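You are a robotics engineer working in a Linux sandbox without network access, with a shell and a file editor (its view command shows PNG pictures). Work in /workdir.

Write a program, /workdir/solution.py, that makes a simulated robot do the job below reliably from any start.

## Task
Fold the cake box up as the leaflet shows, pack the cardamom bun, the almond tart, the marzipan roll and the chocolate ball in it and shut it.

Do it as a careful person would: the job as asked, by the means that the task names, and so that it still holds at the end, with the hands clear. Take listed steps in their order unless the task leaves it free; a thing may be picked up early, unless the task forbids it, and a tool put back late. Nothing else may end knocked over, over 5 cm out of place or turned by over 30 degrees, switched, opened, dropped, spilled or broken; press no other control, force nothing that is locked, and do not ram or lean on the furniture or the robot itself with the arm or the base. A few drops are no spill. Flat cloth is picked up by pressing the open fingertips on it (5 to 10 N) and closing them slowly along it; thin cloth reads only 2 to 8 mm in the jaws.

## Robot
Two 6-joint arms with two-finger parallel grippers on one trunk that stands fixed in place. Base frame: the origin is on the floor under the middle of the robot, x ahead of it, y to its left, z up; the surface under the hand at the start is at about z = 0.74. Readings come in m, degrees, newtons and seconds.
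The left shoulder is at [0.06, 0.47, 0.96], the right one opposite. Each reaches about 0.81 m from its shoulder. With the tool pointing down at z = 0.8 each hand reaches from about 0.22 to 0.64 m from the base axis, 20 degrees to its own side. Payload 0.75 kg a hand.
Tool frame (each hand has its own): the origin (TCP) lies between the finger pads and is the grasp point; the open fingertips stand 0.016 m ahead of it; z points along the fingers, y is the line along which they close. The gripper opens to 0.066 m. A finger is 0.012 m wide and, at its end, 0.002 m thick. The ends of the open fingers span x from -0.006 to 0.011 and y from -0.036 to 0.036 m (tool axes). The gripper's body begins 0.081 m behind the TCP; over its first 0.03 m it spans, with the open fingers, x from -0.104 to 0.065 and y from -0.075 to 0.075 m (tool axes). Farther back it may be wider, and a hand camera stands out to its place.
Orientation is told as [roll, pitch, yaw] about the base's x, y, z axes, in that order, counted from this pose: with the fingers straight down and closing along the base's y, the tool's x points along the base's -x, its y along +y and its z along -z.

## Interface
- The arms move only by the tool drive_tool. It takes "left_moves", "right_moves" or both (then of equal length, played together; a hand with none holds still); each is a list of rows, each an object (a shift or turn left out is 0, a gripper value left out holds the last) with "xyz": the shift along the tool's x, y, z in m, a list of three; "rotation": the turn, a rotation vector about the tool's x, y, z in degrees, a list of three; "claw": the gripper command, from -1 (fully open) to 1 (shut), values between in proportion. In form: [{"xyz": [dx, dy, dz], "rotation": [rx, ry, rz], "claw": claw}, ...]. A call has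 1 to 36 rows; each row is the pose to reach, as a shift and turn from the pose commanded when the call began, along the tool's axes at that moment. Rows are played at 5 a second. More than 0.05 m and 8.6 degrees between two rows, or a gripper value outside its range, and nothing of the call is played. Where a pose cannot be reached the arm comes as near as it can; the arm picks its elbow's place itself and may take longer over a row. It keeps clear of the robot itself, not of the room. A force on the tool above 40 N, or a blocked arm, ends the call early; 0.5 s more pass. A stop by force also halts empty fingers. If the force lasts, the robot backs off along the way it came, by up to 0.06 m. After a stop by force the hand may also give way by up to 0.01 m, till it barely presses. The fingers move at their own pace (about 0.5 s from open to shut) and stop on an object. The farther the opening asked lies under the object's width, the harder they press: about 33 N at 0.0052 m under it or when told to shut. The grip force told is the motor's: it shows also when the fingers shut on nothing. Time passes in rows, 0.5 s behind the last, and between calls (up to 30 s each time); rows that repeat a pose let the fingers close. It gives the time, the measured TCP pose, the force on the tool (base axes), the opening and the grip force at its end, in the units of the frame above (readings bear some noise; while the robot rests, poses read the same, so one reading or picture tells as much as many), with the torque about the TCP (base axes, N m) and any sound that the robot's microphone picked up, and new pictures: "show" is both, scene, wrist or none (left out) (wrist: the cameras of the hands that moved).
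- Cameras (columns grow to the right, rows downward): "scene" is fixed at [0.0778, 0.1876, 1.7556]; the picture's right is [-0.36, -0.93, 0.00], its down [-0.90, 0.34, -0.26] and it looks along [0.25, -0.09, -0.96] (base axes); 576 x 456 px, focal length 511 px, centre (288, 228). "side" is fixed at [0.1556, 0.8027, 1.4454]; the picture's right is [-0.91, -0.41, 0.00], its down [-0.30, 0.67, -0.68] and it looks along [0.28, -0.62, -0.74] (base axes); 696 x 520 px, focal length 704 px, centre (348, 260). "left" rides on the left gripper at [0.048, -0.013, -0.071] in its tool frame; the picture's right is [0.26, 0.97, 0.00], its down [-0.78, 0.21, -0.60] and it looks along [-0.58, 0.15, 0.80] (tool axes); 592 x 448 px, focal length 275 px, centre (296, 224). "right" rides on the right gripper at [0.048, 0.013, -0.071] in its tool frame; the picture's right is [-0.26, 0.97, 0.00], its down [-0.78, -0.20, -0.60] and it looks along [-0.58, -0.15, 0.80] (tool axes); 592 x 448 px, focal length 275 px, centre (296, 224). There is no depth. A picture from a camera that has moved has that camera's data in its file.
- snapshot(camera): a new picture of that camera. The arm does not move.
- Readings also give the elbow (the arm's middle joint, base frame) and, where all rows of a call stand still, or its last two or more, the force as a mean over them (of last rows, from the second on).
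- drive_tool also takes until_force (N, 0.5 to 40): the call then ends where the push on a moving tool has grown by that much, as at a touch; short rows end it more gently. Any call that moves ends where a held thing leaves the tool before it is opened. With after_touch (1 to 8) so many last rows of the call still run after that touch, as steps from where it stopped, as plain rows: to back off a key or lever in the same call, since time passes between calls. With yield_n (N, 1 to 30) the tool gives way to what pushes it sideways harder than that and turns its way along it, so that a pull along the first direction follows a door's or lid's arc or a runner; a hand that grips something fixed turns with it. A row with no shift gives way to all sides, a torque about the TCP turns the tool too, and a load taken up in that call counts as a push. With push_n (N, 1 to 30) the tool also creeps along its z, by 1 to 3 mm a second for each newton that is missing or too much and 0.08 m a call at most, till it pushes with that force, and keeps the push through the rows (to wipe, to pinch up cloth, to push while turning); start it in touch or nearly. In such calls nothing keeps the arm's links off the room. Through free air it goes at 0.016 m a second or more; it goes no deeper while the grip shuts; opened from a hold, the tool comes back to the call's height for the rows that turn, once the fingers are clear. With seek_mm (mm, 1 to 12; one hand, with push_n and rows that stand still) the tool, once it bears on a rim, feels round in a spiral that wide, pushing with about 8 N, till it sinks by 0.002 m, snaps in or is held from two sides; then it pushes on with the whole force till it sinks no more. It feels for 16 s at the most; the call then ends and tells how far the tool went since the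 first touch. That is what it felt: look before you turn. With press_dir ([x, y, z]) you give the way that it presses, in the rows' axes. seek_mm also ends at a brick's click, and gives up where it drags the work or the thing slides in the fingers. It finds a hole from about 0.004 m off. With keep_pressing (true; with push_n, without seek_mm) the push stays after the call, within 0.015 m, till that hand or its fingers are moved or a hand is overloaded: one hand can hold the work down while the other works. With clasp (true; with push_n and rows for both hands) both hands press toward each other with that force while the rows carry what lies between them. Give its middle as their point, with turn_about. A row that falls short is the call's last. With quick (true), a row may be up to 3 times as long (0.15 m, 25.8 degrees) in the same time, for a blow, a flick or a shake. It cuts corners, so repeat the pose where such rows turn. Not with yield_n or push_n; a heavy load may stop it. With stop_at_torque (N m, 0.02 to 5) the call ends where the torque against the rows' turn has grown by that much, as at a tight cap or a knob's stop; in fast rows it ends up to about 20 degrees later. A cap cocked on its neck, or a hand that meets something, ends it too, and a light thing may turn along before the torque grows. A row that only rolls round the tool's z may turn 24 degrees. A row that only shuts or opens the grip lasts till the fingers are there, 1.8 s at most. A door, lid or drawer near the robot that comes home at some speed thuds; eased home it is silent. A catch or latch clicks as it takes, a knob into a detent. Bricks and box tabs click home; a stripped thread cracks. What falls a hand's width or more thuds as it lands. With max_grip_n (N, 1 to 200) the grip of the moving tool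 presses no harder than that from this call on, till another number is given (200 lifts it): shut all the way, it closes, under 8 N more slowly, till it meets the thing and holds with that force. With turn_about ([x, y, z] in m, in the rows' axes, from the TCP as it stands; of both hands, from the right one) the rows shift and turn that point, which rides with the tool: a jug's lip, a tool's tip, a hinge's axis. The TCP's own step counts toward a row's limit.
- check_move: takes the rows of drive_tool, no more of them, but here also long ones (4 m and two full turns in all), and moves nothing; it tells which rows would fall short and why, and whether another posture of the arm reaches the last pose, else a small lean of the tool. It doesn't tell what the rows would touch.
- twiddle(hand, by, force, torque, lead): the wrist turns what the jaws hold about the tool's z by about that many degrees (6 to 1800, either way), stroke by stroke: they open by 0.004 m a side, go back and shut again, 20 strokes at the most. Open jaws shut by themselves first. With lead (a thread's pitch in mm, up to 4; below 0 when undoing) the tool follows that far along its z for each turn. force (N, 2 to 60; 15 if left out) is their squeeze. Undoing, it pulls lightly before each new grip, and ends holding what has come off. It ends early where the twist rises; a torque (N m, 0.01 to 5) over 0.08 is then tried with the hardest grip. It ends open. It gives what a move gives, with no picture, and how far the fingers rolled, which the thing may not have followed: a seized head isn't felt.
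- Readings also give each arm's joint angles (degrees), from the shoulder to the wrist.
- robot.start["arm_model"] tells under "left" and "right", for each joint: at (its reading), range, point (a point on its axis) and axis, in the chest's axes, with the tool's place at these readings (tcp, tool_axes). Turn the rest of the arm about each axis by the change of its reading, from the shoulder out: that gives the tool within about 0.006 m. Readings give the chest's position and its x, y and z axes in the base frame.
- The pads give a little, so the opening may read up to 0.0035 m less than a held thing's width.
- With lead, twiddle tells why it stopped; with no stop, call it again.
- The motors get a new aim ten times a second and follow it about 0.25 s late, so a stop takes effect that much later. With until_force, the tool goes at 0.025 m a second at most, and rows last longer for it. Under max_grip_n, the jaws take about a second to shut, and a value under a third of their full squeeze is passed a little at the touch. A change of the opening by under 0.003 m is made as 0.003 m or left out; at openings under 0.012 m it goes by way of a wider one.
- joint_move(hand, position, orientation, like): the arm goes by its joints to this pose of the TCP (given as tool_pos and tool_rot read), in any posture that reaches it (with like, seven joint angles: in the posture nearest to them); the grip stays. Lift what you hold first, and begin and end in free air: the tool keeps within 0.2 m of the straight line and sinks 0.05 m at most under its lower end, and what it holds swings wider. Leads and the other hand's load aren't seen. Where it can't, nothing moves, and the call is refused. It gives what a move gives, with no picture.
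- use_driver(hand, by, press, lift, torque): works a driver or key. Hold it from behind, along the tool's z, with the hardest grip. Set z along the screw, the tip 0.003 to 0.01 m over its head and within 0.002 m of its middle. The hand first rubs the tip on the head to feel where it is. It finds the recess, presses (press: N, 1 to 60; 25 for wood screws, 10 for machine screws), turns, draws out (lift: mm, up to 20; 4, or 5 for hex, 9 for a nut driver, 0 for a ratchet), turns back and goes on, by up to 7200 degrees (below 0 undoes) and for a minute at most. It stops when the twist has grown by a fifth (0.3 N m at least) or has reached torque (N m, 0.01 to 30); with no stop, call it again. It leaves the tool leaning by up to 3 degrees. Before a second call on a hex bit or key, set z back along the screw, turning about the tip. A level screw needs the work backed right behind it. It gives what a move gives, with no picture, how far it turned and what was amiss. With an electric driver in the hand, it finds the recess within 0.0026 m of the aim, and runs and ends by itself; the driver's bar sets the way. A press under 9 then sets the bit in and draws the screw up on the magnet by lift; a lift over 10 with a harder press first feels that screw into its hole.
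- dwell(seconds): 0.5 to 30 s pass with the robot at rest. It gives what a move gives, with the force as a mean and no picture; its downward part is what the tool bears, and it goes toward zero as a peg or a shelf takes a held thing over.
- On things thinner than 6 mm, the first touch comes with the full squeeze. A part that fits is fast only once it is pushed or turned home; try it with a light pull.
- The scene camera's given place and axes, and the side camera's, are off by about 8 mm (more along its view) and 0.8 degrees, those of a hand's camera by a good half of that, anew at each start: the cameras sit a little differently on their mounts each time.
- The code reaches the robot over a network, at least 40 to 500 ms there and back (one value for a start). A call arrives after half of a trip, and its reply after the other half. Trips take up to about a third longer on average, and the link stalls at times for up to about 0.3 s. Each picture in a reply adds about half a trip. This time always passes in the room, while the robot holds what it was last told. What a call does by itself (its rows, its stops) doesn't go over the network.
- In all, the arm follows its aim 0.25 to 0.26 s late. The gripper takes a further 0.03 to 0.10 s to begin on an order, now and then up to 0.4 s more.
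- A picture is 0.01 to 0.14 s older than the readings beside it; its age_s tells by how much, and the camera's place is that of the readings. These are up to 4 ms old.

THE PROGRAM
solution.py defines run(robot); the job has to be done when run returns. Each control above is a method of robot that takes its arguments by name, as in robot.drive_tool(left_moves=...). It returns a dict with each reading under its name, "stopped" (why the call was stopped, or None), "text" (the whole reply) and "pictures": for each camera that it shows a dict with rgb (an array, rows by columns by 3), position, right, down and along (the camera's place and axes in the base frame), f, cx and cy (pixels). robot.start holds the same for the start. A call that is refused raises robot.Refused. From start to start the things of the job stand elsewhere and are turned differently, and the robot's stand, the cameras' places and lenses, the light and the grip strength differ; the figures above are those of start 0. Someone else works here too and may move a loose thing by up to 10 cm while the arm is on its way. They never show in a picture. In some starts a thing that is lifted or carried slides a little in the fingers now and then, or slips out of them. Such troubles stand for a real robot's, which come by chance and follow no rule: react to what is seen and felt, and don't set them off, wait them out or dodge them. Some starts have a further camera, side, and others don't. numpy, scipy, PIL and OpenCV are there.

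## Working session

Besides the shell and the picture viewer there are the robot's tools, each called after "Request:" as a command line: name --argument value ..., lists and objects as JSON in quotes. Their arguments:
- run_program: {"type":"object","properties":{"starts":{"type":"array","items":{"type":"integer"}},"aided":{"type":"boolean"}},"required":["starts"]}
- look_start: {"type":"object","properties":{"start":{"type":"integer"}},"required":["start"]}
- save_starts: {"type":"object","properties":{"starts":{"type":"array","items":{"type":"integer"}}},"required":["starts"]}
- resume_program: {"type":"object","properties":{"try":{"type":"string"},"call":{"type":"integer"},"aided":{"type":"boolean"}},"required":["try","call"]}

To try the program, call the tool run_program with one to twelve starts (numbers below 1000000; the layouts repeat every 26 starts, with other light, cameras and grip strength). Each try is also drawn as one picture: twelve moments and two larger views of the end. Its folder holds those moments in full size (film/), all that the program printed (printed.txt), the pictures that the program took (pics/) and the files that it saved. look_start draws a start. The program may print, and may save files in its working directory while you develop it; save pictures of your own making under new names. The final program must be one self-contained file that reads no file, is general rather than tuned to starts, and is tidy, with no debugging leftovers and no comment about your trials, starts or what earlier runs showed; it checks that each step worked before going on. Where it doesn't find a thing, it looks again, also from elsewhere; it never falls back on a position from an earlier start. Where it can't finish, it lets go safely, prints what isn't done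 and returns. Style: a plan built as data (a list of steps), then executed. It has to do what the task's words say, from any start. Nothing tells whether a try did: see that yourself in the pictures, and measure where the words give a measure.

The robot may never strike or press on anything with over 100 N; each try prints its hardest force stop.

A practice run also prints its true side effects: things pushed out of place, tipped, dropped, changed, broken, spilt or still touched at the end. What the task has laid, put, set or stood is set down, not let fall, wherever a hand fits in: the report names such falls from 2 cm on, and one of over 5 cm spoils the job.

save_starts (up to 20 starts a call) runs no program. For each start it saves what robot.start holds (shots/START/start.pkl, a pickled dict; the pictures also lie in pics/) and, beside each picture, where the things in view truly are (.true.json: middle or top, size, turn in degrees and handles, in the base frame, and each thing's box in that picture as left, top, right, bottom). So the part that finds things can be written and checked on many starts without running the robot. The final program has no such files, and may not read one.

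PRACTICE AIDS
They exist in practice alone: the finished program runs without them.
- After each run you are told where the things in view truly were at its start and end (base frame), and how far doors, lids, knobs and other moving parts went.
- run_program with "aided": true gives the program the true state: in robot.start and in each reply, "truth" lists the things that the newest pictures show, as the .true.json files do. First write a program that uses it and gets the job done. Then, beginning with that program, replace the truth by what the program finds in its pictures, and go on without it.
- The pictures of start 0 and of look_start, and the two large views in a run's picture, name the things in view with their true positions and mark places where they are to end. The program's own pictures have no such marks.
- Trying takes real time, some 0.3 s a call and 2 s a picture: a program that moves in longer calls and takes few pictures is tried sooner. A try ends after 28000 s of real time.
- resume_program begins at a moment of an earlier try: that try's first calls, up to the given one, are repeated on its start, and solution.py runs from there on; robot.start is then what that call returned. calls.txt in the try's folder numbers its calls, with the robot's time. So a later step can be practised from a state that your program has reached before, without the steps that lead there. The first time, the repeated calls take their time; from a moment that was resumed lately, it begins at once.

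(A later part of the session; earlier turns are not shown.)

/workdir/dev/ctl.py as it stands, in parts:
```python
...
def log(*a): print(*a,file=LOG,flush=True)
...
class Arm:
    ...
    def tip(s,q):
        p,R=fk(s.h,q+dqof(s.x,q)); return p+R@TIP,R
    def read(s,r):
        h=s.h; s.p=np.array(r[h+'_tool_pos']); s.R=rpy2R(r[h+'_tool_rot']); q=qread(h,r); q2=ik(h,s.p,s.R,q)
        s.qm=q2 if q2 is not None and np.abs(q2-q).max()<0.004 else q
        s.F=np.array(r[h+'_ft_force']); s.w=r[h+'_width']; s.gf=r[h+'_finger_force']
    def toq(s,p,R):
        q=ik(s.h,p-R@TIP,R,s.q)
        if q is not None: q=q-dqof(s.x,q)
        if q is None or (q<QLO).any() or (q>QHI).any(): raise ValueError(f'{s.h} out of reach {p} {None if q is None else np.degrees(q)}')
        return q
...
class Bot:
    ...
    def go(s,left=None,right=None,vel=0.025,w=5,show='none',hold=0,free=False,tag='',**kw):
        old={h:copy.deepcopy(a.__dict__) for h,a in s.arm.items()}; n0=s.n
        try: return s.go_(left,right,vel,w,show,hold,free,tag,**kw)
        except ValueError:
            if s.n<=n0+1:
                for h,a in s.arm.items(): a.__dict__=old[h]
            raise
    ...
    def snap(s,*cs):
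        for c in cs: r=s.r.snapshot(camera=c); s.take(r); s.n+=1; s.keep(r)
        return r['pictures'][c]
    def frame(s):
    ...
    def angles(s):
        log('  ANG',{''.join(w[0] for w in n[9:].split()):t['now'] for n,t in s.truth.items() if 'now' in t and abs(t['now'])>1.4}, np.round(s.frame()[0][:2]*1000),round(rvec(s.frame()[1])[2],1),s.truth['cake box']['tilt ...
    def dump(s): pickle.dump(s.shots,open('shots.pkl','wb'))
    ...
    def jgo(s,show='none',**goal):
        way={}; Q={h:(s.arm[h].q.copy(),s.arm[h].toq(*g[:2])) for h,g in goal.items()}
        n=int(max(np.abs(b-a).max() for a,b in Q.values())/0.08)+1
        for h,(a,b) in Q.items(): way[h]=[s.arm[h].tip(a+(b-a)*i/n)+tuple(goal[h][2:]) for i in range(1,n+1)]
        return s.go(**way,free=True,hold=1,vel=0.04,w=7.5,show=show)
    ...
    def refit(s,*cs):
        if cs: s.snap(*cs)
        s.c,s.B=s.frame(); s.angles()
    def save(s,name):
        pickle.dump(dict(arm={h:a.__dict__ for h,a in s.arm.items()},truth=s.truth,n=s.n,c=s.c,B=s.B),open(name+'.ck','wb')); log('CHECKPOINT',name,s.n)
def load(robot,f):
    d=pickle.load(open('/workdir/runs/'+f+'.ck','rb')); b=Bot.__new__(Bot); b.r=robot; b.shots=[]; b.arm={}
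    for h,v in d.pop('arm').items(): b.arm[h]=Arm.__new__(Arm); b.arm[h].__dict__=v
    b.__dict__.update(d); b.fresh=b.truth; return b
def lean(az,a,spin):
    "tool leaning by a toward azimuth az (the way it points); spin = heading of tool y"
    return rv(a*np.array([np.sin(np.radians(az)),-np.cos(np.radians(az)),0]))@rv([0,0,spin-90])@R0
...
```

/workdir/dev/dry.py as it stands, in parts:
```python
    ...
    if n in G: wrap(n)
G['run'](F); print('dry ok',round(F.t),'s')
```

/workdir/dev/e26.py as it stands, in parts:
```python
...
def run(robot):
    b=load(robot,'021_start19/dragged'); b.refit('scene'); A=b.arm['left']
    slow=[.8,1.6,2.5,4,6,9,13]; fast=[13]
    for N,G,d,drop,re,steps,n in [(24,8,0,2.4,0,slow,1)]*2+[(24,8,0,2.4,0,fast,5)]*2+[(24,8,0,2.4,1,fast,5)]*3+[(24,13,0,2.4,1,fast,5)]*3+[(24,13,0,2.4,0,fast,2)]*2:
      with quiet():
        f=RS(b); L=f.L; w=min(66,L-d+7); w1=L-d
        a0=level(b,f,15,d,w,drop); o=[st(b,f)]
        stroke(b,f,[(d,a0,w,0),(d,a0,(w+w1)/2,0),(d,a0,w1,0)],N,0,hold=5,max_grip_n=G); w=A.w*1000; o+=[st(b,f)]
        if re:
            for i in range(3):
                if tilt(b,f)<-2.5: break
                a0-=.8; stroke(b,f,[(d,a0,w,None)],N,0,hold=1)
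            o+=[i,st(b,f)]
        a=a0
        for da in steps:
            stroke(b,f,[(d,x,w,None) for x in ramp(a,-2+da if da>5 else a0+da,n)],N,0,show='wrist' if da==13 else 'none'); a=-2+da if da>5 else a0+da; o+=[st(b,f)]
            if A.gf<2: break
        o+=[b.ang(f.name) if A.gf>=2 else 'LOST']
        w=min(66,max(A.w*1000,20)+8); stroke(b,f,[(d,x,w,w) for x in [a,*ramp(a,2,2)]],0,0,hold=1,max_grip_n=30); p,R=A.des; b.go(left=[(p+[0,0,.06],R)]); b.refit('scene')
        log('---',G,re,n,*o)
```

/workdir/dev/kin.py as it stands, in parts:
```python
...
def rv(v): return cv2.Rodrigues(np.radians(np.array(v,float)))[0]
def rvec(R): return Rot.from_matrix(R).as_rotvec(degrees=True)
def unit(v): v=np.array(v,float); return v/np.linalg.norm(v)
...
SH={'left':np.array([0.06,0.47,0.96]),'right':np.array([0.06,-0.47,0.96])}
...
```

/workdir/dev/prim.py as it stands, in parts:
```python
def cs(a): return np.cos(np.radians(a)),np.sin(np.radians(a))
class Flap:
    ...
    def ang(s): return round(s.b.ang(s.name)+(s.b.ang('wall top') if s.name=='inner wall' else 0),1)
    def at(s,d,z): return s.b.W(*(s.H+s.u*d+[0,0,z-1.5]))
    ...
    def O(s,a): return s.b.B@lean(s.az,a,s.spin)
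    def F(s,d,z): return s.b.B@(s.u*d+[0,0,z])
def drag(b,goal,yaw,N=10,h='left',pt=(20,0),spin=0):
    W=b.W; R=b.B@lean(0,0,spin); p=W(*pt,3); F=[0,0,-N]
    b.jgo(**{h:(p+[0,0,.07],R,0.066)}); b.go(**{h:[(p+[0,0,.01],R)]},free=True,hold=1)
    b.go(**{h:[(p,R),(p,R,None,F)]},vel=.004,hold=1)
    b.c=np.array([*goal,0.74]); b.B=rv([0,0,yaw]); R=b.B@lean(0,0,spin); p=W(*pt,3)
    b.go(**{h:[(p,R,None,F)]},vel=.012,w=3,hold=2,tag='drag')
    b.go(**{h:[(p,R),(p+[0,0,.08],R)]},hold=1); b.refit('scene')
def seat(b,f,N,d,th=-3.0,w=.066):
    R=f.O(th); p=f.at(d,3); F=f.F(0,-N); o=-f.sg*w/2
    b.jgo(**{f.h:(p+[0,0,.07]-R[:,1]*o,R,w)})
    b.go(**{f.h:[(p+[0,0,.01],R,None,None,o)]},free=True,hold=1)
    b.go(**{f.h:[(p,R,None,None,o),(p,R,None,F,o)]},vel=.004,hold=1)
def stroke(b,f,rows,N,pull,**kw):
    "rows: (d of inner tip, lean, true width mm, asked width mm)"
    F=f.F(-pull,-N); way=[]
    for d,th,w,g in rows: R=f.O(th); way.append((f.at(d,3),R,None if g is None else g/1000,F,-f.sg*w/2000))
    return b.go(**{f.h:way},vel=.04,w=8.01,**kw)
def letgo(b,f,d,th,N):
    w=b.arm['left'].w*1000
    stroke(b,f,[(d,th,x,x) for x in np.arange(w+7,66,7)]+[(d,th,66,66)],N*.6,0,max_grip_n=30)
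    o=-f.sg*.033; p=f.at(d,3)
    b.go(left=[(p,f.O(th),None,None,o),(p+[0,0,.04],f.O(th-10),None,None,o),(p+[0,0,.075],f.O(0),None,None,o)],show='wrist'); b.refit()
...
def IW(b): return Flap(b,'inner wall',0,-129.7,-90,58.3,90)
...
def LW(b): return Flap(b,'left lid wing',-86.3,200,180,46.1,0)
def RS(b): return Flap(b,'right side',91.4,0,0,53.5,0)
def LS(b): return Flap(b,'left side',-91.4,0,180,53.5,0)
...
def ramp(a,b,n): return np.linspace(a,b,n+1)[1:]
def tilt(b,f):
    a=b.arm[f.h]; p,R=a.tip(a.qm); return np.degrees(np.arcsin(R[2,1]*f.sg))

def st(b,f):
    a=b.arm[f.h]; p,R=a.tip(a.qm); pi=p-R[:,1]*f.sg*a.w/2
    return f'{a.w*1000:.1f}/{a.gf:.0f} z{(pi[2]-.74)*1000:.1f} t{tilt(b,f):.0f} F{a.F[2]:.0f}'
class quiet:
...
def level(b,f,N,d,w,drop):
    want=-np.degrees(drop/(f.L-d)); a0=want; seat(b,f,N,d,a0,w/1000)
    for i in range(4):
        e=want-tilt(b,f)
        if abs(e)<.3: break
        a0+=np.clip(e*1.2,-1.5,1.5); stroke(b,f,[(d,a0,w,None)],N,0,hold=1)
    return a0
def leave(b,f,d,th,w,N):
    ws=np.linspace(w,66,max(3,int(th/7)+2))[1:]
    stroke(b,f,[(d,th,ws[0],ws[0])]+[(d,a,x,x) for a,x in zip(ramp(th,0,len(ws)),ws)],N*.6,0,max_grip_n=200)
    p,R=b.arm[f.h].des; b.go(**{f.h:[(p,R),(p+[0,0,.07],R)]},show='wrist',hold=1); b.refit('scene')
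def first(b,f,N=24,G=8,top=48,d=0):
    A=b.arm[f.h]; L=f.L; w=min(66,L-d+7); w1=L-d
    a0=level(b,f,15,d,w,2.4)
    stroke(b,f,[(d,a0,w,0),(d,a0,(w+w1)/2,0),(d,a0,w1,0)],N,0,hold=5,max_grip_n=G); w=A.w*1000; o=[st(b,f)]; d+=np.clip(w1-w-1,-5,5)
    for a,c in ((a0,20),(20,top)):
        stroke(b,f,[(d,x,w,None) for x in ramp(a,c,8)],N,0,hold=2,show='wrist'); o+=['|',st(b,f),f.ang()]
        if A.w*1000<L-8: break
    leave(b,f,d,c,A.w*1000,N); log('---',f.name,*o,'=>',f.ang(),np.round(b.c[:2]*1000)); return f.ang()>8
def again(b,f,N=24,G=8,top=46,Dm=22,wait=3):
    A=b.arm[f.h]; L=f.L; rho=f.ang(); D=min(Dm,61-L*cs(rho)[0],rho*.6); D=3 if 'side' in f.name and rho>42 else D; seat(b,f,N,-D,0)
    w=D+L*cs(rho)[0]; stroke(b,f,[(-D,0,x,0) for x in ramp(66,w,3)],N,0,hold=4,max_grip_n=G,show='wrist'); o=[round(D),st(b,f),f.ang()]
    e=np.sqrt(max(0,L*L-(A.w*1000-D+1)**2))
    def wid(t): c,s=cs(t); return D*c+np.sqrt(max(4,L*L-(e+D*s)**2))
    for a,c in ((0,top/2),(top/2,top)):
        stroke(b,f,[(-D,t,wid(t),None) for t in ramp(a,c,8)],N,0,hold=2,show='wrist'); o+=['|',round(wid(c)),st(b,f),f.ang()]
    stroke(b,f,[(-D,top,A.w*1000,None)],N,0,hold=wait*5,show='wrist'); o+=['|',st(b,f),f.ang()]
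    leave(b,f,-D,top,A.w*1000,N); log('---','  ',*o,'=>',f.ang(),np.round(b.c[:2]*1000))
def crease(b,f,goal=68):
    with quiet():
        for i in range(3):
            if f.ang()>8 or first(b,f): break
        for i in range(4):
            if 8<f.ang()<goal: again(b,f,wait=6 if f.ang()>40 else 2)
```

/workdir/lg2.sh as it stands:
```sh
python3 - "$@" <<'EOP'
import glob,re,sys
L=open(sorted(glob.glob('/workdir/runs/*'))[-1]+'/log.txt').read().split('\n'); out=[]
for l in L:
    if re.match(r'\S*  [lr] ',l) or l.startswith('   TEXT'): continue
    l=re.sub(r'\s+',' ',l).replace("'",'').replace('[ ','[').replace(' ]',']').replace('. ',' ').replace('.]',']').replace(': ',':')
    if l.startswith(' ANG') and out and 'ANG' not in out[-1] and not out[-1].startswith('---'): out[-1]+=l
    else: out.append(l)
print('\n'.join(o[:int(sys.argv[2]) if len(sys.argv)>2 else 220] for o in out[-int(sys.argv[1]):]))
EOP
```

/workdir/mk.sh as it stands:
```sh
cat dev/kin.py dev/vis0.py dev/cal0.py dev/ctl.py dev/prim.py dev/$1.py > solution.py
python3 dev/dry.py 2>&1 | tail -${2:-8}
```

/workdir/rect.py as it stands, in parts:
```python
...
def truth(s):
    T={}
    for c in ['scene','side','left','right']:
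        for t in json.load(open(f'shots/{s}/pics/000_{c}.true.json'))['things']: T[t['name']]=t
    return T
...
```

```bash
cd /workdir
python3 - <<'E'
p=open('dev/prim.py').read()
a=p.index('def drag('); b=p.index('def seat(')
p=p[:a]+'''def drag(b,goal,yaw,N=20,h='left',pt=(20,0),spin=0):
    W=b.W; R=b.B@lean(0,0,spin); p=W(*pt,3); F=np.array([0,0,-N])
    b.jgo(**{h:(p+[0,0,.08],R,0.066)}); b.go(**{h:[(p+[0,0,.01],R)]},free=True,hold=1)
    b.go(**{h:[(p,R),(p,R,None,F)]},vel=.004,hold=1)
    b.c=np.array([*goal,0.74]); b.B=rv([0,0,yaw]); R1=b.B@lean(0,0,spin); p1=W(*pt,3); u=unit(p1-p)*N*.21
    b.go(**{h:[(p,R,None,F+u),(p1,R1,None,F+u)]},vel=.012,w=3,hold=3,tag='drag')
    b.go(**{h:[(p1,R1,None,F),(p1,R1),(p1+[0,0,.09],R1)]},hold=1); b.refit('scene')
'''+p[b:]
a=p.index('def stroke('); b=p.index('def letgo(')
p=p[:a]+'''def stroke(b,f,rows,N,pull,**kw):
    "rows: (d of inner tip, lean, true width mm, asked width mm)"
    way=[]; s=unit((f.at(0,0)-SH[f.h])*[1,1,0])@b.B@f.u
    for d,th,w,g in rows: R=f.O(th); way.append((f.at(d,3),R,None if g is None else g/1000,f.F(-pull,-N*np.interp(th,[8,25],[.92+.08*s,.8+.2*s])),-f.sg*w/2000))
    return b.go(**{f.h:way},vel=.04,w=8.01,**kw)
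'''+p[p.index('def IW('):]
a=p.index('def first('); b=p.index('def again(')
p=p[:a]+'''def first(b,f,N=24,G=12,top=48,d=-1):
    A=b.arm[f.h]; L=f.L; w=min(66,L-d+7); w1=L-d
    a0=level(b,f,15,d,w,2.4)
    stroke(b,f,[(d,a0,w,0),(d,a0,(w+w1)/2,0),(d,a0,w1,0)],N,0,hold=5,max_grip_n=G); w=A.w*1000; o=[st(b,f)]
    for i in range(4):
        if tilt(b,f)<-np.degrees(2.5/w) or A.w*1000<L-5: break
        a0-=.7; stroke(b,f,[(d,a0,w,None)],N,0,hold=1)
    o+=[i,st(b,f)]; w=A.w*1000; d+=np.clip(w1-w-1,-5,5)
    for a,c in ((a0,20),(20,top)):
        stroke(b,f,[(d,x,w,None) for x in ramp(a,c,7)],N,0,hold=1,show='wrist'); o+=['|',st(b,f),f.ang()]
        if A.gf<2: break
    leave(b,f,d,c,A.w*1000,N); log('---',f.name,*o,'=>',f.ang(),np.round(b.c[:2]*1000)); return f.ang()>8
'''+p[b:]
p=p.replace("z{(pi[2]-.74)*1000:.1f} t{tilt(b,f):.0f}","z{(pi[2]-.74)*1000:.1f} t{tilt(b,f):.1f}").replace("b.ang(f.name)","f.ang()")
open('dev/prim.py','w').write(p)
E
grep -n "^SH" dev/kin.py
cat > dev/e25.py <<'E'
def run(robot):
    b=load(robot,'036_start19/six'); b.refit('scene')
    drag(b,(.34,.19),0); crease(b,RS(b)); b.angles()
    drag(b,(.40,.2),0)
    for f in (LS(b),IW(b)):
        if abs(b.c[0]-.4)>.008: drag(b,(.40,.2),0)
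        crease(b,f); b.angles()
    b.save('six')
E
sed -i "s#036_start19/six#035_start19/three#; s/(LS(b),IW(b))/(LS(b),LW(b),IW(b))/" dev/e25.py; ./mk.sh e25
```

```text
15:SH={'left':np.array([0.06,0.47,0.96]),'right':np.array([0.06,-0.47,0.96])}
                    ~~~~~^^^^^
  File "/workdir/dev/dry.py", line 39, in g
    o(b,f,*a,**k); t=b.truth.setdefault('cake box '+f.name,{'now':0}); t['now']+=24; return True
    ~^^^^^^^^^^^^
  File "solution.py", line 377, in first
    if tilt(b,f)<-np.degrees(2.5/w) or A.w*1000<L-5: break
                             ~~~^~
ZeroDivisionError: float division by zero
```

```bash
cd /workdir; sed -i 's#np.degrees(2.5/w)#np.degrees(2.5/w1)#' dev/prim.py; ./mk.sh e25
```

```text
dry ok 265 s
```

Request:
resume_program --try "035_start19" --call 231 --aided true

```text
start 19: the program crashed; ended at 557 s after 205 calls; force stops 1, the hardest at 40 N; side effects: none; picture: runs/038_start19/film.png
truly, at the start (base frame, m): cake box middle [0.314, 0.13, 0.741], turned -5.0 degrees; cardamom bun middle [0.374, -0.297, 0.757], turned 47.0 degrees; cake box inside top [0.314, 0.132, 0.743], turned -5.0 degrees; almond tart middle [0.364, -0.173, 0.757], turned 131.0 degrees; marzipan roll middle [0.304, -0.236, 0.756], turned 142.0 degrees; chocolate ball middle [0.433, -0.238, 0.759], turned 47.0 degrees; cake box front wall middle [0.305, 0.027, 0.741], turned to -0.0 degrees (shut 90.0, open 0.0); cake box wall top middle [0.303, -0.002, 0.741], turned to -0.0 degrees (shut 90.0, open 0.0); cake box right front ear middle [0.423, 0.018, 0.741], turned to -0.0 degrees (shut 90.0, open 0.0); cake box right side middle [0.432, 0.12, 0.741], turned to -0.0 degrees (shut 90.0, open 0.0); cake box inner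 wall middle [0.3, -0.032, 0.741], turned to -0.0 degrees (shut 90.0, open 0.0); cake box left front ear middle [0.188, 0.038, 0.741], turned to -0.0 degrees (shut 90.0, open 0.0); cake box back wall middle [0.323, 0.233, 0.741], turned to -0.0 degrees (shut 90.0, open 0.0); cake box left side middle [0.196, 0.14, 0.741], turned to -0.0 degrees (shut 90.0, open 0.0); cake box right back ear middle [0.44, 0.223, 0.741], turned to 0.0 degrees (shut 90.0, open 0.0); cake tray middle [0.367, -0.235, 0.745], turned 47.0 degrees
truly, at the end (base frame, m): cake box middle [0.394, 0.184, 0.742], turned 7.0 degrees; cardamom bun middle [0.374, -0.297, 0.757], turned 47.0 degrees; cake box inside top [0.394, 0.185, 0.743], turned 7.0 degrees; almond tart middle [0.364, -0.173, 0.757], turned 131.0 degrees; marzipan roll middle [0.304, -0.236, 0.756], turned 142.0 degrees; chocolate ball middle [0.433, -0.238, 0.759], turned 47.0 degrees; cake box left lid wing middle [0.262, 0.373, 0.742], turned to 0.1 degrees (shut 90.0, open 0.0); cake box left back ear middle [0.283, 0.273, 0.767], turned to -0.1 degrees (shut 90.0, open 0.0); cake box lid middle [0.369, 0.383, 0.742], turned to -0.0 degrees (shut 90.0, open 0.0); cake box lid flap middle [0.36, 0.454, 0.764], turned to 90.7 degrees (shut 90.0, open 0.0); cake box back wall middle [0.381, 0.286, 0.742], turned to 0.0 degrees (shut 90.0, open 0.0); cake box left side middle [0.296, 0.171, 0.767], turned to 73.3 degrees (shut 90.0, open 0.0); cake box right lid wing middle [0.46, 0.398, 0.761], turned to 75.3 degrees (shut 90.0, open 0.0); cake box right back ear middle [0.477, 0.298, 0.767], turned to -1.0 degrees (shut 90.0, open 0.0); cake tray middle [0.367, -0.235, 0.745], turned 47.0 degrees; cake box right side middle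 [0.49, 0.196, 0.768], turned to 79.0 degrees (shut 90.0, open 0.0)
truly, parts that move: cake box front wall turns from 90 (shut) to 0 (open) degrees: -0 at the start, -0 to 0.1 on the way, 0 at the end; cake box wall top turns from 90 (shut) to 0 (open) degrees: -0 at the start, -0 to -0 on the way, 0 at the end; cake box right front ear turns from 90 (shut) to 0 (open) degrees: -0 at the start, -3.6 to 1.4 on the way, 1.3 at the end; cake box right side turns from 90 (shut) to 0 (open) degrees: -0 at the start, -0 to 136.3 on the way, 79 at the end; cake box inner wall turns from 90 (shut) to 0 (open) degrees: -0 at the start, -0 to -0 on the way, -0 at the end; cake box left front ear turns from 90 (shut) to 0 (open) degrees: -0 at the start, -0.1 to 0.6 on the way, -0.1 at the end; cake box back wall turns from 90 (shut) to 0 (open) degrees: -0 at the start, -0 to 0.1 on the way, 0 at the end; cake box left side turns from 90 (shut) to 0 (open) degrees: -0 at the start, -0 to 132.5 on the way, 73.3 at the end
Traceback (most recent call last):
  File "solution.py", line 405, in run
    crease(b,f); b.angles()
    ~~~~~~^^^^^
  File "solution.py", line 396, in crease
    if f.ang()>8 or first(b,f): break
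                    ~~~~~^^^^^
  File "solution.py", line 374, in first
    a0=level(b,f,15,d,w,2.4)
  File "solution.py", line 362, in level
    want=-np.degrees(drop/(f.L-d)); a0=want; seat(b,f,N,d,a0,w/1000)
                                             ~~~~^^^^^^^^^^^^^^^^^^^
  File "solution.py", line 330, in seat
    b.go(**{f.h:[(p,R,None,None,o),(p,R,None,F,o)]},vel=.004,hold=1)
    ~~~~^^^^^^^^^^^^^^^^^^^^^^^^^^^^^^^^^^^^^^^^^^^^^^^^^^^^^^^^^^^^
  File "solution.py", line 201, in go
    try: return s.go_(left,right,vel,w,show,hold,free,tag,**kw)
                ~~~~~^^^^^^^^^^^^^^^^^^^^^^^^^^^^^^^^^^^^^^^^^^
  File "solution.py", line 233, in go_
    if 'short' in t: raise ValueError(tag+' '+t[:300])
                     ^^^^^^^^^^^^^^^^^^^^^^^^^^^^^^^^^
ValueError:  left hand would fall short: row 2, 3, 4, 5 (row 2: the arm would meet the robot's body; short by 0.004 m and 0.0 degrees; no clear posture reaches the last pose from here; it does with the tool turned by [-2.0, 15.0, 0.0] degrees about the base axes)
```

```bash
cd /workdir; ./lg2.sh 40 280
```

```text
 ANG {lf:90.8, rlw:75.7} [329 132] 13.3 
240 drag l 332.8 [25.9 11.1 3] e [5.9 11.1 -0] [1.3 -0.4 0.8] F [6 -15 14] w 0.066 0.0 ANG {lf:90.8, rlw:75.7} [345 199] 10.6 
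--- right side 53.4/11 z2.2 t-2.6 F20 1 53.2/10 z2.3 t-2.8 F16 | 51.4/11 z3.0 t18.7 F15 21.5 | 8.4/0 z3.6 t42.3 F11 6.2 => 5.8 [340 198]
--- right side 53.2/10 z2.2 t-1.6 F19 3 51.0/11 z2.2 t-3.1 F17 | 49.9/10 z3.3 t18.6 F15 26.5 | 49.5/10 z4.2 t43.8 F26 51.3 => 21.3 [340 193]
--- 11 62.4/7 z2.3 t0.5 F22 21.3 | 61 57.8/6 z3.0 t21.2 F19 49.3 | 58 50.7/6 z4.2 t42.1 F22 76.6 | 50.8/7 z4.1 t42.4 F26 76.8 => 42.0 [338 192]
--- 21 59.2/5 z2.4 t0.6 F23 43.8 | 49 30.3/1 z3.2 t20.8 F14 97.7 | 28 3.6/13 z5.5 t41.4 F20 133.9 | 5.0/10 z4.3 t42.3 F29 136.3 => 80.0 [323 192]
 ANG {rs:80.0, lf:90.8, rlw:75.5} [323 192] 15.6 
337 drag l 445.3 [23.5 10.6 2.2] e [3.5 10.6 -0.8] [0.7 -0.1 -0.2] F [-17 5 19] w 0.066 0.3 ANG {rs:79.5, lf:90.8, rlw:75.5} [400 210] 14.6 
--- left side 54.1/10 z2.8 t-1.8 F14 2 54.1/11 z2.6 t-2.8 F20 | 27.1/0 z3.1 t18.7 F9 1.9 => 1.7 [405 217]
--- left side 51.4/10 z2.4 t-2.2 F14 1 51.3/11 z2.4 t-2.8 F19 | 50.3/10 z3.0 t18.9 F20 22.9 | 49.5/11 z3.7 t43.7 F29 47.4 => 18.8 [408 214]
--- 10 60.1/8 z2.7 t0.9 F15 19.1 | 59 55.9/8 z2.8 t22.0 F18 44.5 | 55 51.2/6 z3.3 t42.6 F29 68.0 | 51.2/7 z3.3 t42.7 F30 68.1 => 36.8 [412 213]
STOP stopped in row 3 (left hand):the force on the tool passed its limit at 40 N (the readings are from after the stop); the commanded pose is now the measured one
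--- 18 59.2/6 z2.6 t1.1 F14 37.3 | 52 39.1/2 z3.2 t22.0 F13 82.4 | 40 2.4/10 z4.0 t42.1 F15 131.6 | 2.4/10 z3.8 t42.9 F2 132.5 => 74.0 [427 215]
 ANG {rs:79.1, ls:74.0, lf:90.8, rlw:75.5} [427 215] 12.2 
428 drag l 547.5 [8.8 -11.4 3.3] e [-11.2 -11.4 0.3] [-1.2 1.1 1.4] F [14 -0 16] w 0.066 1.3 ANG {rs:79.0, ls:73.3, lf:90.8, rlw:75.5} [394 184] 7.4 
```

```bash
cd /workdir
python3 - <<'E'
s=open('dev/ctl.py').read()
s=s.replace("        s.c,s.B=s.frame(); s.angles()\n","        s.c,s.B=s.frame(); s.angles(); s.save(str(s.n),True)\n")
s=s.replace("def save(s,name):","def save(s,name,q=False):").replace("; log('CHECKPOINT',name,s.n)","; q or log('CHECKPOINT',name,s.n)")
s=s.replace("log('  ANG',{","log('  ANG',s.n,{")
open('dev/ctl.py','w').write(s)
p=open('dev/prim.py').read()
p=p.replace("""    stroke(b,f,[(d,a0,w,0),(d,a0,(w+w1)/2,0),(d,a0,w1,0)],N,0,hold=5,max_grip_n=G); w=A.w*1000; o=[st(b,f)]
    for i in range(4):
        if tilt""","""    stroke(b,f,[(d,a0,w,0),(d,a0,(w+w1)/2,0),(d,a0,w1,0)],15,0,hold=5,max_grip_n=G); w=A.w*1000; o=[st(b,f)]
    for n in (11,8,5):
        if A.w*1000<L-2.2: break
        stroke(b,f,[(d,a0,w,None)],n,0,hold=2); o+=[f'{A.w*1000:.1f}']
    stroke(b,f,[(d,a0-.5,w,None)],N,0,hold=1); a0-=.5
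    for i in range(4):
        if tilt""")
p+='''
def carry(b,goal,yaw,sx=1,h='left',y=0,spin=0):
    a=b.ang('right side' if sx>0 else 'left side'); R=b.B@lean(0,0,spin); p=b.W(sx*(91.4+45/np.tan(np.radians(a))),y,22); up=np.array([0,0,.06])
    b.jgo(**{h:(p+up,R,.04)}); b.go(**{h:[(p,R)]},free=True,hold=1,vel=.015)
    b.go(**{h:[(p,R,0)]},hold=4,max_grip_n=20)
    b.c=np.array([*goal,0.74]); b.B=rv([0,0,yaw]); R=b.B@lean(0,0,spin); p=b.W(sx*91.4,y,23)
    b.go(**{h:[(p,R)]},vel=.015,w=4,hold=1,tag='carry')
    b.go(**{h:[(p,R,.04),(p,R),(p+up,R)]},hold=1,max_grip_n=200,vel=.015); b.refit('scene')
def ear(b,sx,sy,N=16,span=95,h='left',wait=2):
    name=('right' if sx>0 else 'left')+(' back' if sy>0 else ' front')+' ear'; A=b.arm[h]
    a0=b.ang(name); a1=min(a0+span,160); R,r=(28,20) if a0<20 else (45,24)
    u=lambda a: np.array([-sx*cs(a)[1],sy*cs(a)[0]]); O=np.array([sx*91.4,sy*73.3]); P=O+R*u(a1)
    y0=O+r*u(a0)-P; wc=np.linalg.norm(y0)+6; s0=np.degrees(np.arctan2(*y0[::-1])); s1=np.degrees(np.arctan2(*u(a1-90)[::-1])); s1=s0+(s1-s0+180)%360-180
    def pose(s,w,flip,z=3,F=None): return (b.W(*P,z),b.B@lean(s,3,s+180*flip),w/1000,F,(-1 if flip==0 else 1)*w/2000)
    def cost(flip):
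        try: return max(abs(A.toq(*pose(s,0,flip)[:2])[5]) for s in (s0,s1))
        except ValueError: return 9
    flip=min((0,1),key=cost); F=[0,0,-N]
    p,Rr,_,_,o=pose(s0,66,flip,85); b.jgo(**{h:(p-Rr[:,1]*o,Rr,.066)},show='wrist')
    b.go(**{h:[pose(s0,66,flip,12)]},free=True,hold=1,vel=.02); b.go(**{h:[pose(s0,66,flip),pose(s0,66,flip,F=F)]},vel=.004,hold=1,show='wrist'); o=[b.ang(name)]
    rows=[pose(s0,w,flip,F=F) for w in ramp(66,wc,max(1,int((66-wc)/5)))]+[pose(s,w,flip,F=F) for s,w in zip(ramp(s0,s1,10),ramp(wc,4,10))]
    b.go(**{h:rows[:-5]},w=8,show='wrist'); o+=[b.ang(name),f'{A.w*1000:.1f}/{A.gf}']
    b.go(**{h:rows[-5:]},w=8,hold=wait*5,show='wrist'); o+=[b.ang(name),f'{A.w*1000:.1f}/{A.gf}']
    b.go(**{h:[pose(s,w,flip,F=F) for s,w in zip(ramp(s1,(s0+s1)/2,6),ramp(4,wc,6))]+[pose((s0+s1)/2,wc,flip),pose((s0+s1)/2,wc,flip,85)]},w=8,vel=.02,show='wrist',hold=1); b.refit('scene')
    log('---',b.n,name,round(a1),*o,'=>',b.ang(name),b.ang(name.split()[0]+' side'),np.round(b.c[:2]*1000),round(rvec(b.B)[2]))
'''
open('dev/prim.py','w').write(p)
d=open('dev/dry.py').read()
d=d.replace("G['run'](F)","""if 'ear' in G:
    oe=G['ear']
    def ge(b,sx,sy,*a,**k):
        oe(b,sx,sy,*a,**k); t=b.truth.setdefault('cake box '+('right' if sx>0 else 'left')+(' back' if sy>0 else ' front')+' ear',{'now':0}); t['now']+=36
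    G['ear']=ge
G['run'](F)""")
open('dev/dry.py','w').write(d)
E
cat > dev/e27.py <<'E'
def run(robot):
    b=load(robot,'035_start19/three'); b.refit('scene')
    crease(b,RS(b)); b.angles()
    for f in (LS(b),LW(b),IW(b)):
        with quiet(): carry(b,(.405,.2),0)
        b.angles(); crease(b,f); b.angles()
    for sx,sy in ((1,-1),(1,1)):
      with quiet():
        for i in range(3): ear(b,sx,sy)
    b.angles()
E
./mk.sh e27
```

```text
dry ok 374 s
```

Request:
resume_program --try "035_start19" --call 231 --aided true

```text
start 19: the program crashed; ended at 409 s after 74 calls; force stops 0; side effects: none; picture: runs/039_start19/film.png
truly, at the start (base frame, m): cake box middle [0.314, 0.13, 0.741], turned -5.0 degrees; cardamom bun middle [0.374, -0.297, 0.757], turned 47.0 degrees; cake box inside top [0.314, 0.132, 0.743], turned -5.0 degrees; almond tart middle [0.364, -0.173, 0.757], turned 131.0 degrees; marzipan roll middle [0.304, -0.236, 0.756], turned 142.0 degrees; chocolate ball middle [0.433, -0.238, 0.759], turned 47.0 degrees; cake box front wall middle [0.305, 0.027, 0.741], turned to -0.0 degrees (shut 90.0, open 0.0); cake box wall top middle [0.303, -0.002, 0.741], turned to -0.0 degrees (shut 90.0, open 0.0); cake box right front ear middle [0.423, 0.018, 0.741], turned to -0.0 degrees (shut 90.0, open 0.0); cake box right side middle [0.432, 0.12, 0.741], turned to -0.0 degrees (shut 90.0, open 0.0); cake box inner wall middle [0.3, -0.032, 0.741], turned to -0.0 degrees (shut 90.0, open 0.0); cake box left front ear middle [0.188, 0.038, 0.741], turned to -0.0 degrees (shut 90.0, open 0.0); cake box back wall middle [0.323, 0.233, 0.741], turned to -0.0 degrees (shut 90.0, open 0.0); cake box left side middle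 [0.196, 0.14, 0.741], turned to -0.0 degrees (shut 90.0, open 0.0); cake box right back ear middle [0.44, 0.223, 0.741], turned to 0.0 degrees (shut 90.0, open 0.0); cake tray middle [0.367, -0.235, 0.745], turned 47.0 degrees
truly, at the end (base frame, m): cake box middle [0.316, 0.132, 0.742], turned 14.0 degrees; cardamom bun middle [0.374, -0.297, 0.757], turned 47.0 degrees; cake box inside top [0.315, 0.133, 0.743], turned 14.0 degrees; almond tart middle [0.364, -0.173, 0.757], turned 131.0 degrees; marzipan roll middle [0.304, -0.236, 0.756], turned 142.0 degrees; chocolate ball middle [0.433, -0.238, 0.759], turned 47.0 degrees; cake box right side middle [0.43, 0.16, 0.742], turned to 0.0 degrees (shut 90.0, open 0.0); cake box right front ear middle [0.455, 0.06, 0.742], turned to 0.5 degrees (shut 90.0, open 0.0); cake box right back ear middle [0.406, 0.259, 0.742], turned to 0.5 degrees (shut 90.0, open 0.0); cake box front wall middle [0.34, 0.031, 0.742], turned to 0.0 degrees (shut 90.0, open 0.0); cake box back wall middle [0.291, 0.232, 0.742], turned to -0.0 degrees (shut 90.0, open 0.0); cake box leaflet middle [0.643, 0.17, 0.873], turned -82.0 degrees; cake box wall top middle [0.347, 0.002, 0.742], turned to -0.0 degrees (shut 90.0, open 0.0); cake box right lid wing middle [0.356, 0.352, 0.761], turned to 75.5 degrees (shut 90.0, open 0.0); cake box inner wall middle [0.354, -0.026, 0.742], turned to -0.0 degrees (shut 90.0, open 0.0); cake tray middle [0.367, -0.235, 0.745], turned 47.0 degrees
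truly, parts that move: cake box front wall turns from 90 (shut) to 0 (open) degrees: -0 at the start, -0 to 0.1 on the way, 0 at the end; cake box wall top turns from 90 (shut) to 0 (open) degrees: -0 at the start, -0 to -0 on the way, -0 at the end; cake box right front ear turns from 90 (shut) to 0 (open) degrees: -0 at the start, -0 to 0.7 on the way, 0.5 at the end; cake box right side turns from 90 (shut) to 0 (open) degrees: -0 at the start, -0 to 0.8 on the way, 0 at the end; cake box inner wall turns from 90 (shut) to 0 (open) degrees: -0 at the start, -0 to -0 on the way, -0 at the end; cake box left front ear turns from 90 (shut) to 0 (open) degrees: -0 at the start, -0 to -0 on the way, -0 at the end; cake box back wall turns from 90 (shut) to 0 (open) degrees: -0 at the start, -0 to -0 on the way, -0 at the end; cake box left side turns from 90 (shut) to 0 (open) degrees: -0 at the start, -0 to 0.2 on the way, 0.2 at the end
solution.py:405: RuntimeWarning: divide by zero encountered in scalar divide
  a=b.ang('right side' if sx>0 else 'left side'); R=b.B@lean(0,0,spin); p=b.W(sx*(91.4+45/np.tan(np.radians(a))),y,22); up=np.array([0,0,.06])
solution.py:271: RuntimeWarning: invalid value encountered in matmul
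  def W(s,x,y,z): return s.c+s.B@np.array([x,y,z])/1000
Traceback (most recent call last):
  File "solution.py", line 432, in run
    with quiet(): carry(b,(.405,.2),0)
                  ~~~~~^^^^^^^^^^^^^^^
  File "solution.py", line 406, in carry
    b.jgo(**{h:(p+up,R,.04)}); b.go(**{h:[(p,R)]},free=True,hold=1,vel=.015)
    ~~~~~^^^^^^^^^^^^^^^^^^^^
  File "solution.py", line 275, in jgo
    n=int(max(np.abs(b-a).max() for a,b in Q.values())/0.08)+1
      ~~~^^^^^^^^^^^^^^^^^^^^^^^^^^^^^^^^^^^^^^^^^^^^^^^^^^^
ValueError: cannot convert float NaN to integer
```

```bash
cd /workdir; ./lg2.sh 50 230
```

```text
 ANG 232 {lf:90.8, rlw:75.7} [329 132] 13.3 
--- right side 55.0/10 z2.3 t-2.5 F12 50.5 1 48.4/10 z2.0 t-2.8 F20 | 27.0/0 z3.0 t17.6 F19 0.0 => 0.0 [326 133]
--- right side 52.6/10 z2.3 t-2.2 F12 43.9 0 43.8/10 z2.2 t-2.2 F18 | 11.2/0 z3.0 t17.3 F14 0.0 => 0.0 [318 132]
--- right side 50.3/10 z2.3 t-2.5 F12 2 49.6/10 z2.4 t-3.0 F15 | 16.8/0 z3.2 t17.2 F12 0.0 => 0.0 [316 132]
 ANG 305 {lf:90.8, rlw:75.5} [316 132] 13.8 
```

```bash
cd /workdir
cat > dev/e26.py <<'E'
def st(b,f):
    a=b.arm[f.h]; p,R=a.tip(a.qm); pi=p-R[:,1]*f.sg*a.w/2; po=p+R[:,1]*f.sg*a.w/2; e=b.B.T@rvec(R@a.des[1].T)
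    return f'{a.w*1000:.1f}/{a.gf:.0f} z{(pi[2]-.74)*1000:.1f},{(po[2]-.74)*1000:.1f} r{e[0]:.1f},{e[2]:.1f}|'
def run(robot):
    b=load(robot,'035_start19/three'); b.refit('scene'); A=b.arm['left']
    slow=[2,4,6,8,10,13]; fast=[13]
    for N0,G,d,steps,n in [(24,13,0,fast,5)]*4+[(15,12,-1,slow,1)]*3+[(15,12,-1,fast,5)]*3:
      with quiet():
        f=RS(b); L=f.L; w=min(66,L-d+7); w1=L-d; N=24
        a0=level(b,f,15,d,w,2.4); o=[]
        stroke(b,f,[(d,a0,w,0),(d,a0,(w+w1)/2,0),(d,a0,w1,0)],N0,0,hold=5,max_grip_n=G); w=A.w*1000; o+=[st(b,f)]
        if N0<N:
            if w>L-2.2: stroke(b,f,[(d,a0,w,None)],11,0,hold=2)
            a0-=.5; stroke(b,f,[(d,a0,w,None)],N,0,hold=1)
        for i in range(3):
            if tilt(b,f)<-2.5: break
            a0-=.8; stroke(b,f,[(d,a0,w,None)],N,0,hold=1)
        o+=[i,st(b,f)]; b.snap('left'); o+=[b.n]
        a=a0
        for da in steps:
            stroke(b,f,[(d,x,w,None) for x in ramp(a,-2+da,n)],N,0,show='wrist' if da==13 else 'none'); a=-2+da; o+=[st(b,f)]
            if A.gf<2: break
        o+=[b.ang(f.name) if A.gf>=2 else 'LOST']
        w=min(66,max(A.w*1000,20)+8); stroke(b,f,[(d,x,w,w) for x in [a,*ramp(a,2,2)]],0,0,hold=1,max_grip_n=30); p,R=A.des; b.go(left=[(p+[0,0,.06],R)]); b.refit('scene')
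        log('---',G,n,*o)
E
./mk.sh e26
```

```text
dry ok 134 s
```

Request:
resume_program --try "035_start19" --call 231 --aided true

```text
start 19: the program ran to its end; ended at 580 s after 267 calls; force stops 0; side effects: none; picture: runs/040_start19/film.png
truly, at the start (base frame, m): cake box middle [0.314, 0.13, 0.741], turned -5.0 degrees; cardamom bun middle [0.374, -0.297, 0.757], turned 47.0 degrees; cake box inside top [0.314, 0.132, 0.743], turned -5.0 degrees; almond tart middle [0.364, -0.173, 0.757], turned 131.0 degrees; marzipan roll middle [0.304, -0.236, 0.756], turned 142.0 degrees; chocolate ball middle [0.433, -0.238, 0.759], turned 47.0 degrees; cake box front wall middle [0.305, 0.027, 0.741], turned to -0.0 degrees (shut 90.0, open 0.0); cake box wall top middle [0.303, -0.002, 0.741], turned to -0.0 degrees (shut 90.0, open 0.0); cake box right front ear middle [0.423, 0.018, 0.741], turned to -0.0 degrees (shut 90.0, open 0.0); cake box right side middle [0.432, 0.12, 0.741], turned to -0.0 degrees (shut 90.0, open 0.0); cake box inner wall middle [0.3, -0.032, 0.741], turned to -0.0 degrees (shut 90.0, open 0.0); cake box left front ear middle [0.188, 0.038, 0.741], turned to -0.0 degrees (shut 90.0, open 0.0); cake box back wall middle [0.323, 0.233, 0.741], turned to -0.0 degrees (shut 90.0, open 0.0); cake box left side middle [0.196, 0.14, 0.741], turned to -0.0 degrees (shut 90.0, open 0.0); cake box right back ear middle [0.44, 0.223, 0.741], turned to 0.0 degrees (shut 90.0, open 0.0); cake tray middle [0.367, -0.235, 0.745], turned 47.0 degrees
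truly, at the end (base frame, m): cake box middle [0.313, 0.138, 0.742], turned 14.0 degrees; cardamom bun middle [0.374, -0.297, 0.757], turned 47.0 degrees; cake box inside top [0.313, 0.14, 0.743], turned 14.0 degrees; almond tart middle [0.364, -0.173, 0.757], turned 131.0 degrees; marzipan roll middle [0.304, -0.236, 0.756], turned 142.0 degrees; chocolate ball middle [0.433, -0.238, 0.759], turned 47.0 degrees; cake box right side middle [0.428, 0.167, 0.742], turned to 0.4 degrees (shut 90.0, open 0.0); cake box right front ear middle [0.452, 0.068, 0.742], turned to 0.6 degrees (shut 90.0, open 0.0); cake box right back ear middle [0.402, 0.266, 0.742], turned to 0.2 degrees (shut 90.0, open 0.0); cake box front wall middle [0.338, 0.038, 0.742], turned to 0.1 degrees (shut 90.0, open 0.0); cake box back wall middle [0.288, 0.238, 0.741], turned to -0.0 degrees (shut 90.0, open 0.0); cake box wall top middle [0.345, 0.009, 0.742], turned to -0.0 degrees (shut 90.0, open 0.0); cake box leaflet middle [0.643, 0.17, 0.873], turned -82.0 degrees; cake box inner wall middle [0.353, -0.019, 0.742], turned to -0.0 degrees (shut 90.0, open 0.0); cake box right lid wing middle [0.352, 0.359, 0.761], turned to 75.5 degrees (shut 90.0, open 0.0); cake tray middle [0.367, -0.235, 0.745], turned 47.0 degrees
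truly, parts that move: cake box front wall turns from 90 (shut) to 0 (open) degrees: -0 at the start, -0 to 0.1 on the way, 0.1 at the end; cake box wall top turns from 90 (shut) to 0 (open) degrees: -0 at the start, -0 to -0 on the way, -0 at the end; cake box right front ear turns from 90 (shut) to 0 (open) degrees: -0 at the start, -0 to 0.7 on the way, 0.6 at the end; cake box right side turns from 90 (shut) to 0 (open) degrees: -0 at the start, -0 to 14.7 on the way, 0.4 at the end; cake box inner wall turns from 90 (shut) to 0 (open) degrees: -0 at the start, -0 to -0 on the way, -0 at the end; cake box left front ear turns from 90 (shut) to 0 (open) degrees: -0 at the start, -0 to -0 on the way, -0 at the end; cake box back wall turns from 90 (shut) to 0 (open) degrees: -0 at the start, -0 to -0 on the way, -0 at the end; cake box left side turns from 90 (shut) to 0 (open) degrees: -0 at the start, -0 to 0.2 on the way, 0.2 at the end
```

```bash
cd /workdir; ./lg2.sh 50 300
```

```text
 ANG 232 {lf:90.8, rlw:75.7} [329 132] 13.3 
--- 13 5 54.0/11 z2.3,0.2 r0.9,-1.4| 1 53.9/13 z2.4,-0.2 r0.8,-1.4| 247 52.2/13 z2.8,12.2 r-0.2,-0.2| 13.4
--- 13 5 51.3/14 z1.8,-0.1 r0.7,-1.5| 2 50.7/12 z2.0,-0.4 r0.6,-1.7| 271 50.3/11 z2.9,11.8 r-0.4,0.4| 12.7
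--- 13 5 53.2/14 z2.1,0.4 r0.9,-1.6| 2 50.4/11 z2.1,-0.4 r0.9,-2.0| 293 25.6/1 z2.5,6.9 r0.1,0.7| LOST
--- 13 5 51.2/11 z1.9,0.1 r0.7,-1.6| 2 50.4/12 z2.0,-0.4 r0.9,-1.7| 317 50.1/11 z2.9,11.9 r-0.1,0.6| 12.8
--- 12 1 50.4/10 z2.3,0.2 r0.2,-1.4| 1 49.6/11 z2.5,0.1 r0.6,-1.4| 341 49.6/11 z2.5,3.7 r0.3,-1.3| 49.6/11 z2.5,5.5 r0.6,-1.2| 49.6/11 z2.7,6.9 r0.2,-1.1| 49.6/11 z2.8,8.6 r0.1,-0.9| 49.6/10 z2.9,9.9 r0.0,-0.7| 49.6/11 z3.0,12.3 r0.0,-0.2| 13.6
--- 12 1 52.5/10 z2.3,-0.3 r0.4,-1.1| 0 49.6/11 z2.4,0.2 r0.3,-0.9| 375 49.6/11 z2.4,3.6 r0.3,-1.0| 49.6/11 z2.6,5.2 r0.2,-0.9| 49.6/11 z2.9,7.1 r0.1,-0.9| 49.6/11 z2.7,8.5 r0.1,-0.8| 49.6/11 z3.0,10.0 r-0.2,-0.6| 49.6/10 z3.3,12.5 r-0.5,-0.3| 13.6
--- 12 1 50.3/11 z2.2,-0.1 r0.3,-1.4| 1 50.1/10 z2.3,0.1 r0.4,-1.4| 409 50.1/10 z2.3,3.6 r0.2,-1.3| 50.1/10 z2.6,5.4 r0.1,-1.3| 50.1/10 z2.6,6.8 r0.3,-1.2| 50.1/11 z2.7,8.4 r0.2,-1.1| 49.9/10 z2.8,10.1 r0.1,-0.8| 49.9/11 z2.9,12.1 r-0.3,-0.5| 13.7
--- 12 5 50.3/10 z2.2,0.2 r0.3,-1.5| 1 49.9/10 z2.4,0.2 r0.3,-1.5| 443 49.8/10 z3.1,12.3 r-0.3,-0.2| 13.8
--- 12 5 50.5/10 z2.3,0.1 r0.5,-1.5| 1 49.8/11 z2.4,0.2 r0.7,-1.6| 465 49.6/11 z3.0,12.2 r-0.3,-0.6| 13.6
--- 12 5 52.8/11 z2.2,-0.2 r0.4,-1.5| 0 49.0/10 z2.5,0.3 r0.2,-0.7| 491 48.8/11 z3.2,12.5 r-0.1,-0.4| 14.7
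```

```bash
cd /workdir
python3 - <<'E'
p=open('dev/prim.py').read()
p=p.replace("; d+=np.clip(w1-w-1,-5,5)","")
p=p.replace("""        stroke(b,f,[(d,x,w,None) for x in ramp(a,c,7)],N,0,hold=1,show='wrist'); o+=['|',st(b,f),f.ang()]""","""        stroke(b,f,[(d,x,w,None) for x in ramp(a,c,16 if a<0 else 10)],N,0,hold=1,show='wrist'); o+=['|',st(b,f),f.ang()]""")
p=p.replace("for n in (11,8,5):","for n in (12,10,8):")
p=p.replace("for i in range(3):\n            if f.ang()>8","for i in range(6):\n            if f.ang()>8")
open('dev/prim.py','w').write(p)
E
./mk.sh e27
```

```text
dry ok 382 s
```

Request:
resume_program --try "035_start19" --call 231 --aided true

```text
start 19: the program ran to its end; ended at 942 s after 469 calls; force stops 11, the hardest at 48 N; side effects: none; picture: runs/041_start19/film.png
truly, at the start (base frame, m): cake box middle [0.314, 0.13, 0.741], turned -5.0 degrees; cardamom bun middle [0.374, -0.297, 0.757], turned 47.0 degrees; cake box inside top [0.314, 0.132, 0.743], turned -5.0 degrees; almond tart middle [0.364, -0.173, 0.757], turned 131.0 degrees; marzipan roll middle [0.304, -0.236, 0.756], turned 142.0 degrees; chocolate ball middle [0.433, -0.238, 0.759], turned 47.0 degrees; cake box front wall middle [0.305, 0.027, 0.741], turned to -0.0 degrees (shut 90.0, open 0.0); cake box wall top middle [0.303, -0.002, 0.741], turned to -0.0 degrees (shut 90.0, open 0.0); cake box right front ear middle [0.423, 0.018, 0.741], turned to -0.0 degrees (shut 90.0, open 0.0); cake box right side middle [0.432, 0.12, 0.741], turned to -0.0 degrees (shut 90.0, open 0.0); cake box inner wall middle [0.3, -0.032, 0.741], turned to -0.0 degrees (shut 90.0, open 0.0); cake box left front ear middle [0.188, 0.038, 0.741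], turned to -0.0 degrees (shut 90.0, open 0.0); cake box back wall middle [0.323, 0.233, 0.741], turned to -0.0 degrees (shut 90.0, open 0.0); cake box left side middle [0.196, 0.14, 0.741], turned to -0.0 degrees (shut 90.0, open 0.0); cake box right back ear middle [0.44, 0.223, 0.741], turned to 0.0 degrees (shut 90.0, open 0.0); cake tray middle [0.367, -0.235, 0.745], turned 47.0 degrees
truly, at the end (base frame, m): cake box middle [0.488, 0.243, 0.742], turned 15.0 degrees; cardamom bun middle [0.374, -0.297, 0.757], turned 47.0 degrees; cake box inside top [0.487, 0.244, 0.743], turned 15.0 degrees; almond tart middle [0.364, -0.173, 0.757], turned 131.0 degrees; marzipan roll middle [0.304, -0.236, 0.756], turned 142.0 degrees; chocolate ball middle [0.433, -0.238, 0.759], turned 47.0 degrees; cake box right back ear middle [0.537, 0.342, 0.775], turned to 69.3 degrees (shut 90.0, open 0.0); cake box back wall middle [0.461, 0.342, 0.742], turned to 0.0 degrees (shut 90.0, open 0.0); cake box right side middle [0.584, 0.269, 0.767], turned to 71.8 degrees (shut 90.0, open 0.0); cake box right lid wing middle [0.523, 0.464, 0.761], turned to 75.0 degrees (shut 90.0, open 0.0); cake box left back ear middle [0.362, 0.315, 0.766], turned to 0.4 degrees (shut 90.0, open 0.0); cake box lid middle [0.435, 0.437, 0.742], turned to -0.0 degrees (shut 90.0, open 0.0); cake box right front ear middle [0.585, 0.176, 0.774], turned to 56.6 degrees (shut 90.0, open 0.0); cake box left side middle [0.388, 0.216, 0.766], turned to 64.8 degrees (shut 90.0, open 0.0); cake box left lid wing middle [0.35, 0.417, 0.762], turned to 89.2 degrees (shut 90.0, open 0.0); cake box front wall middle [0.515, 0.143, 0.742], turned to 0.7 degrees (shut 90.0, open 0.0)
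truly, parts that move: cake box front wall turns from 90 (shut) to 0 (open) degrees: -0 at the start, -2 to 2.1 on the way, 0.7 at the end; cake box wall top turns from 90 (shut) to 0 (open) degrees: -0 at the start, -2.2 to 9.4 on the way, 0.7 at the end; cake box right front ear turns from 90 (shut) to 0 (open) degrees: -0 at the start, -0.1 to 111.2 on the way, 56.6 at the end; cake box right side turns from 90 (shut) to 0 (open) degrees: -0 at the start, -0 to 133.5 on the way, 71.8 at the end; cake box inner wall turns from 90 (shut) to 0 (open) degrees: -0 at the start, -0 to 140 on the way, 79.9 at the end; cake box left front ear turns from 90 (shut) to 0 (open) degrees: -0 at the start, -0 to 0.3 on the way, 0.2 at the end; cake box back wall turns from 90 (shut) to 0 (open) degrees: -0 at the start, -3 to 2.5 on the way, 0 at the end; cake box left side turns from 90 (shut) to 0 (open) degrees: -0 at the start, -0 to 129.9 on the way, 64.8 at the end
```

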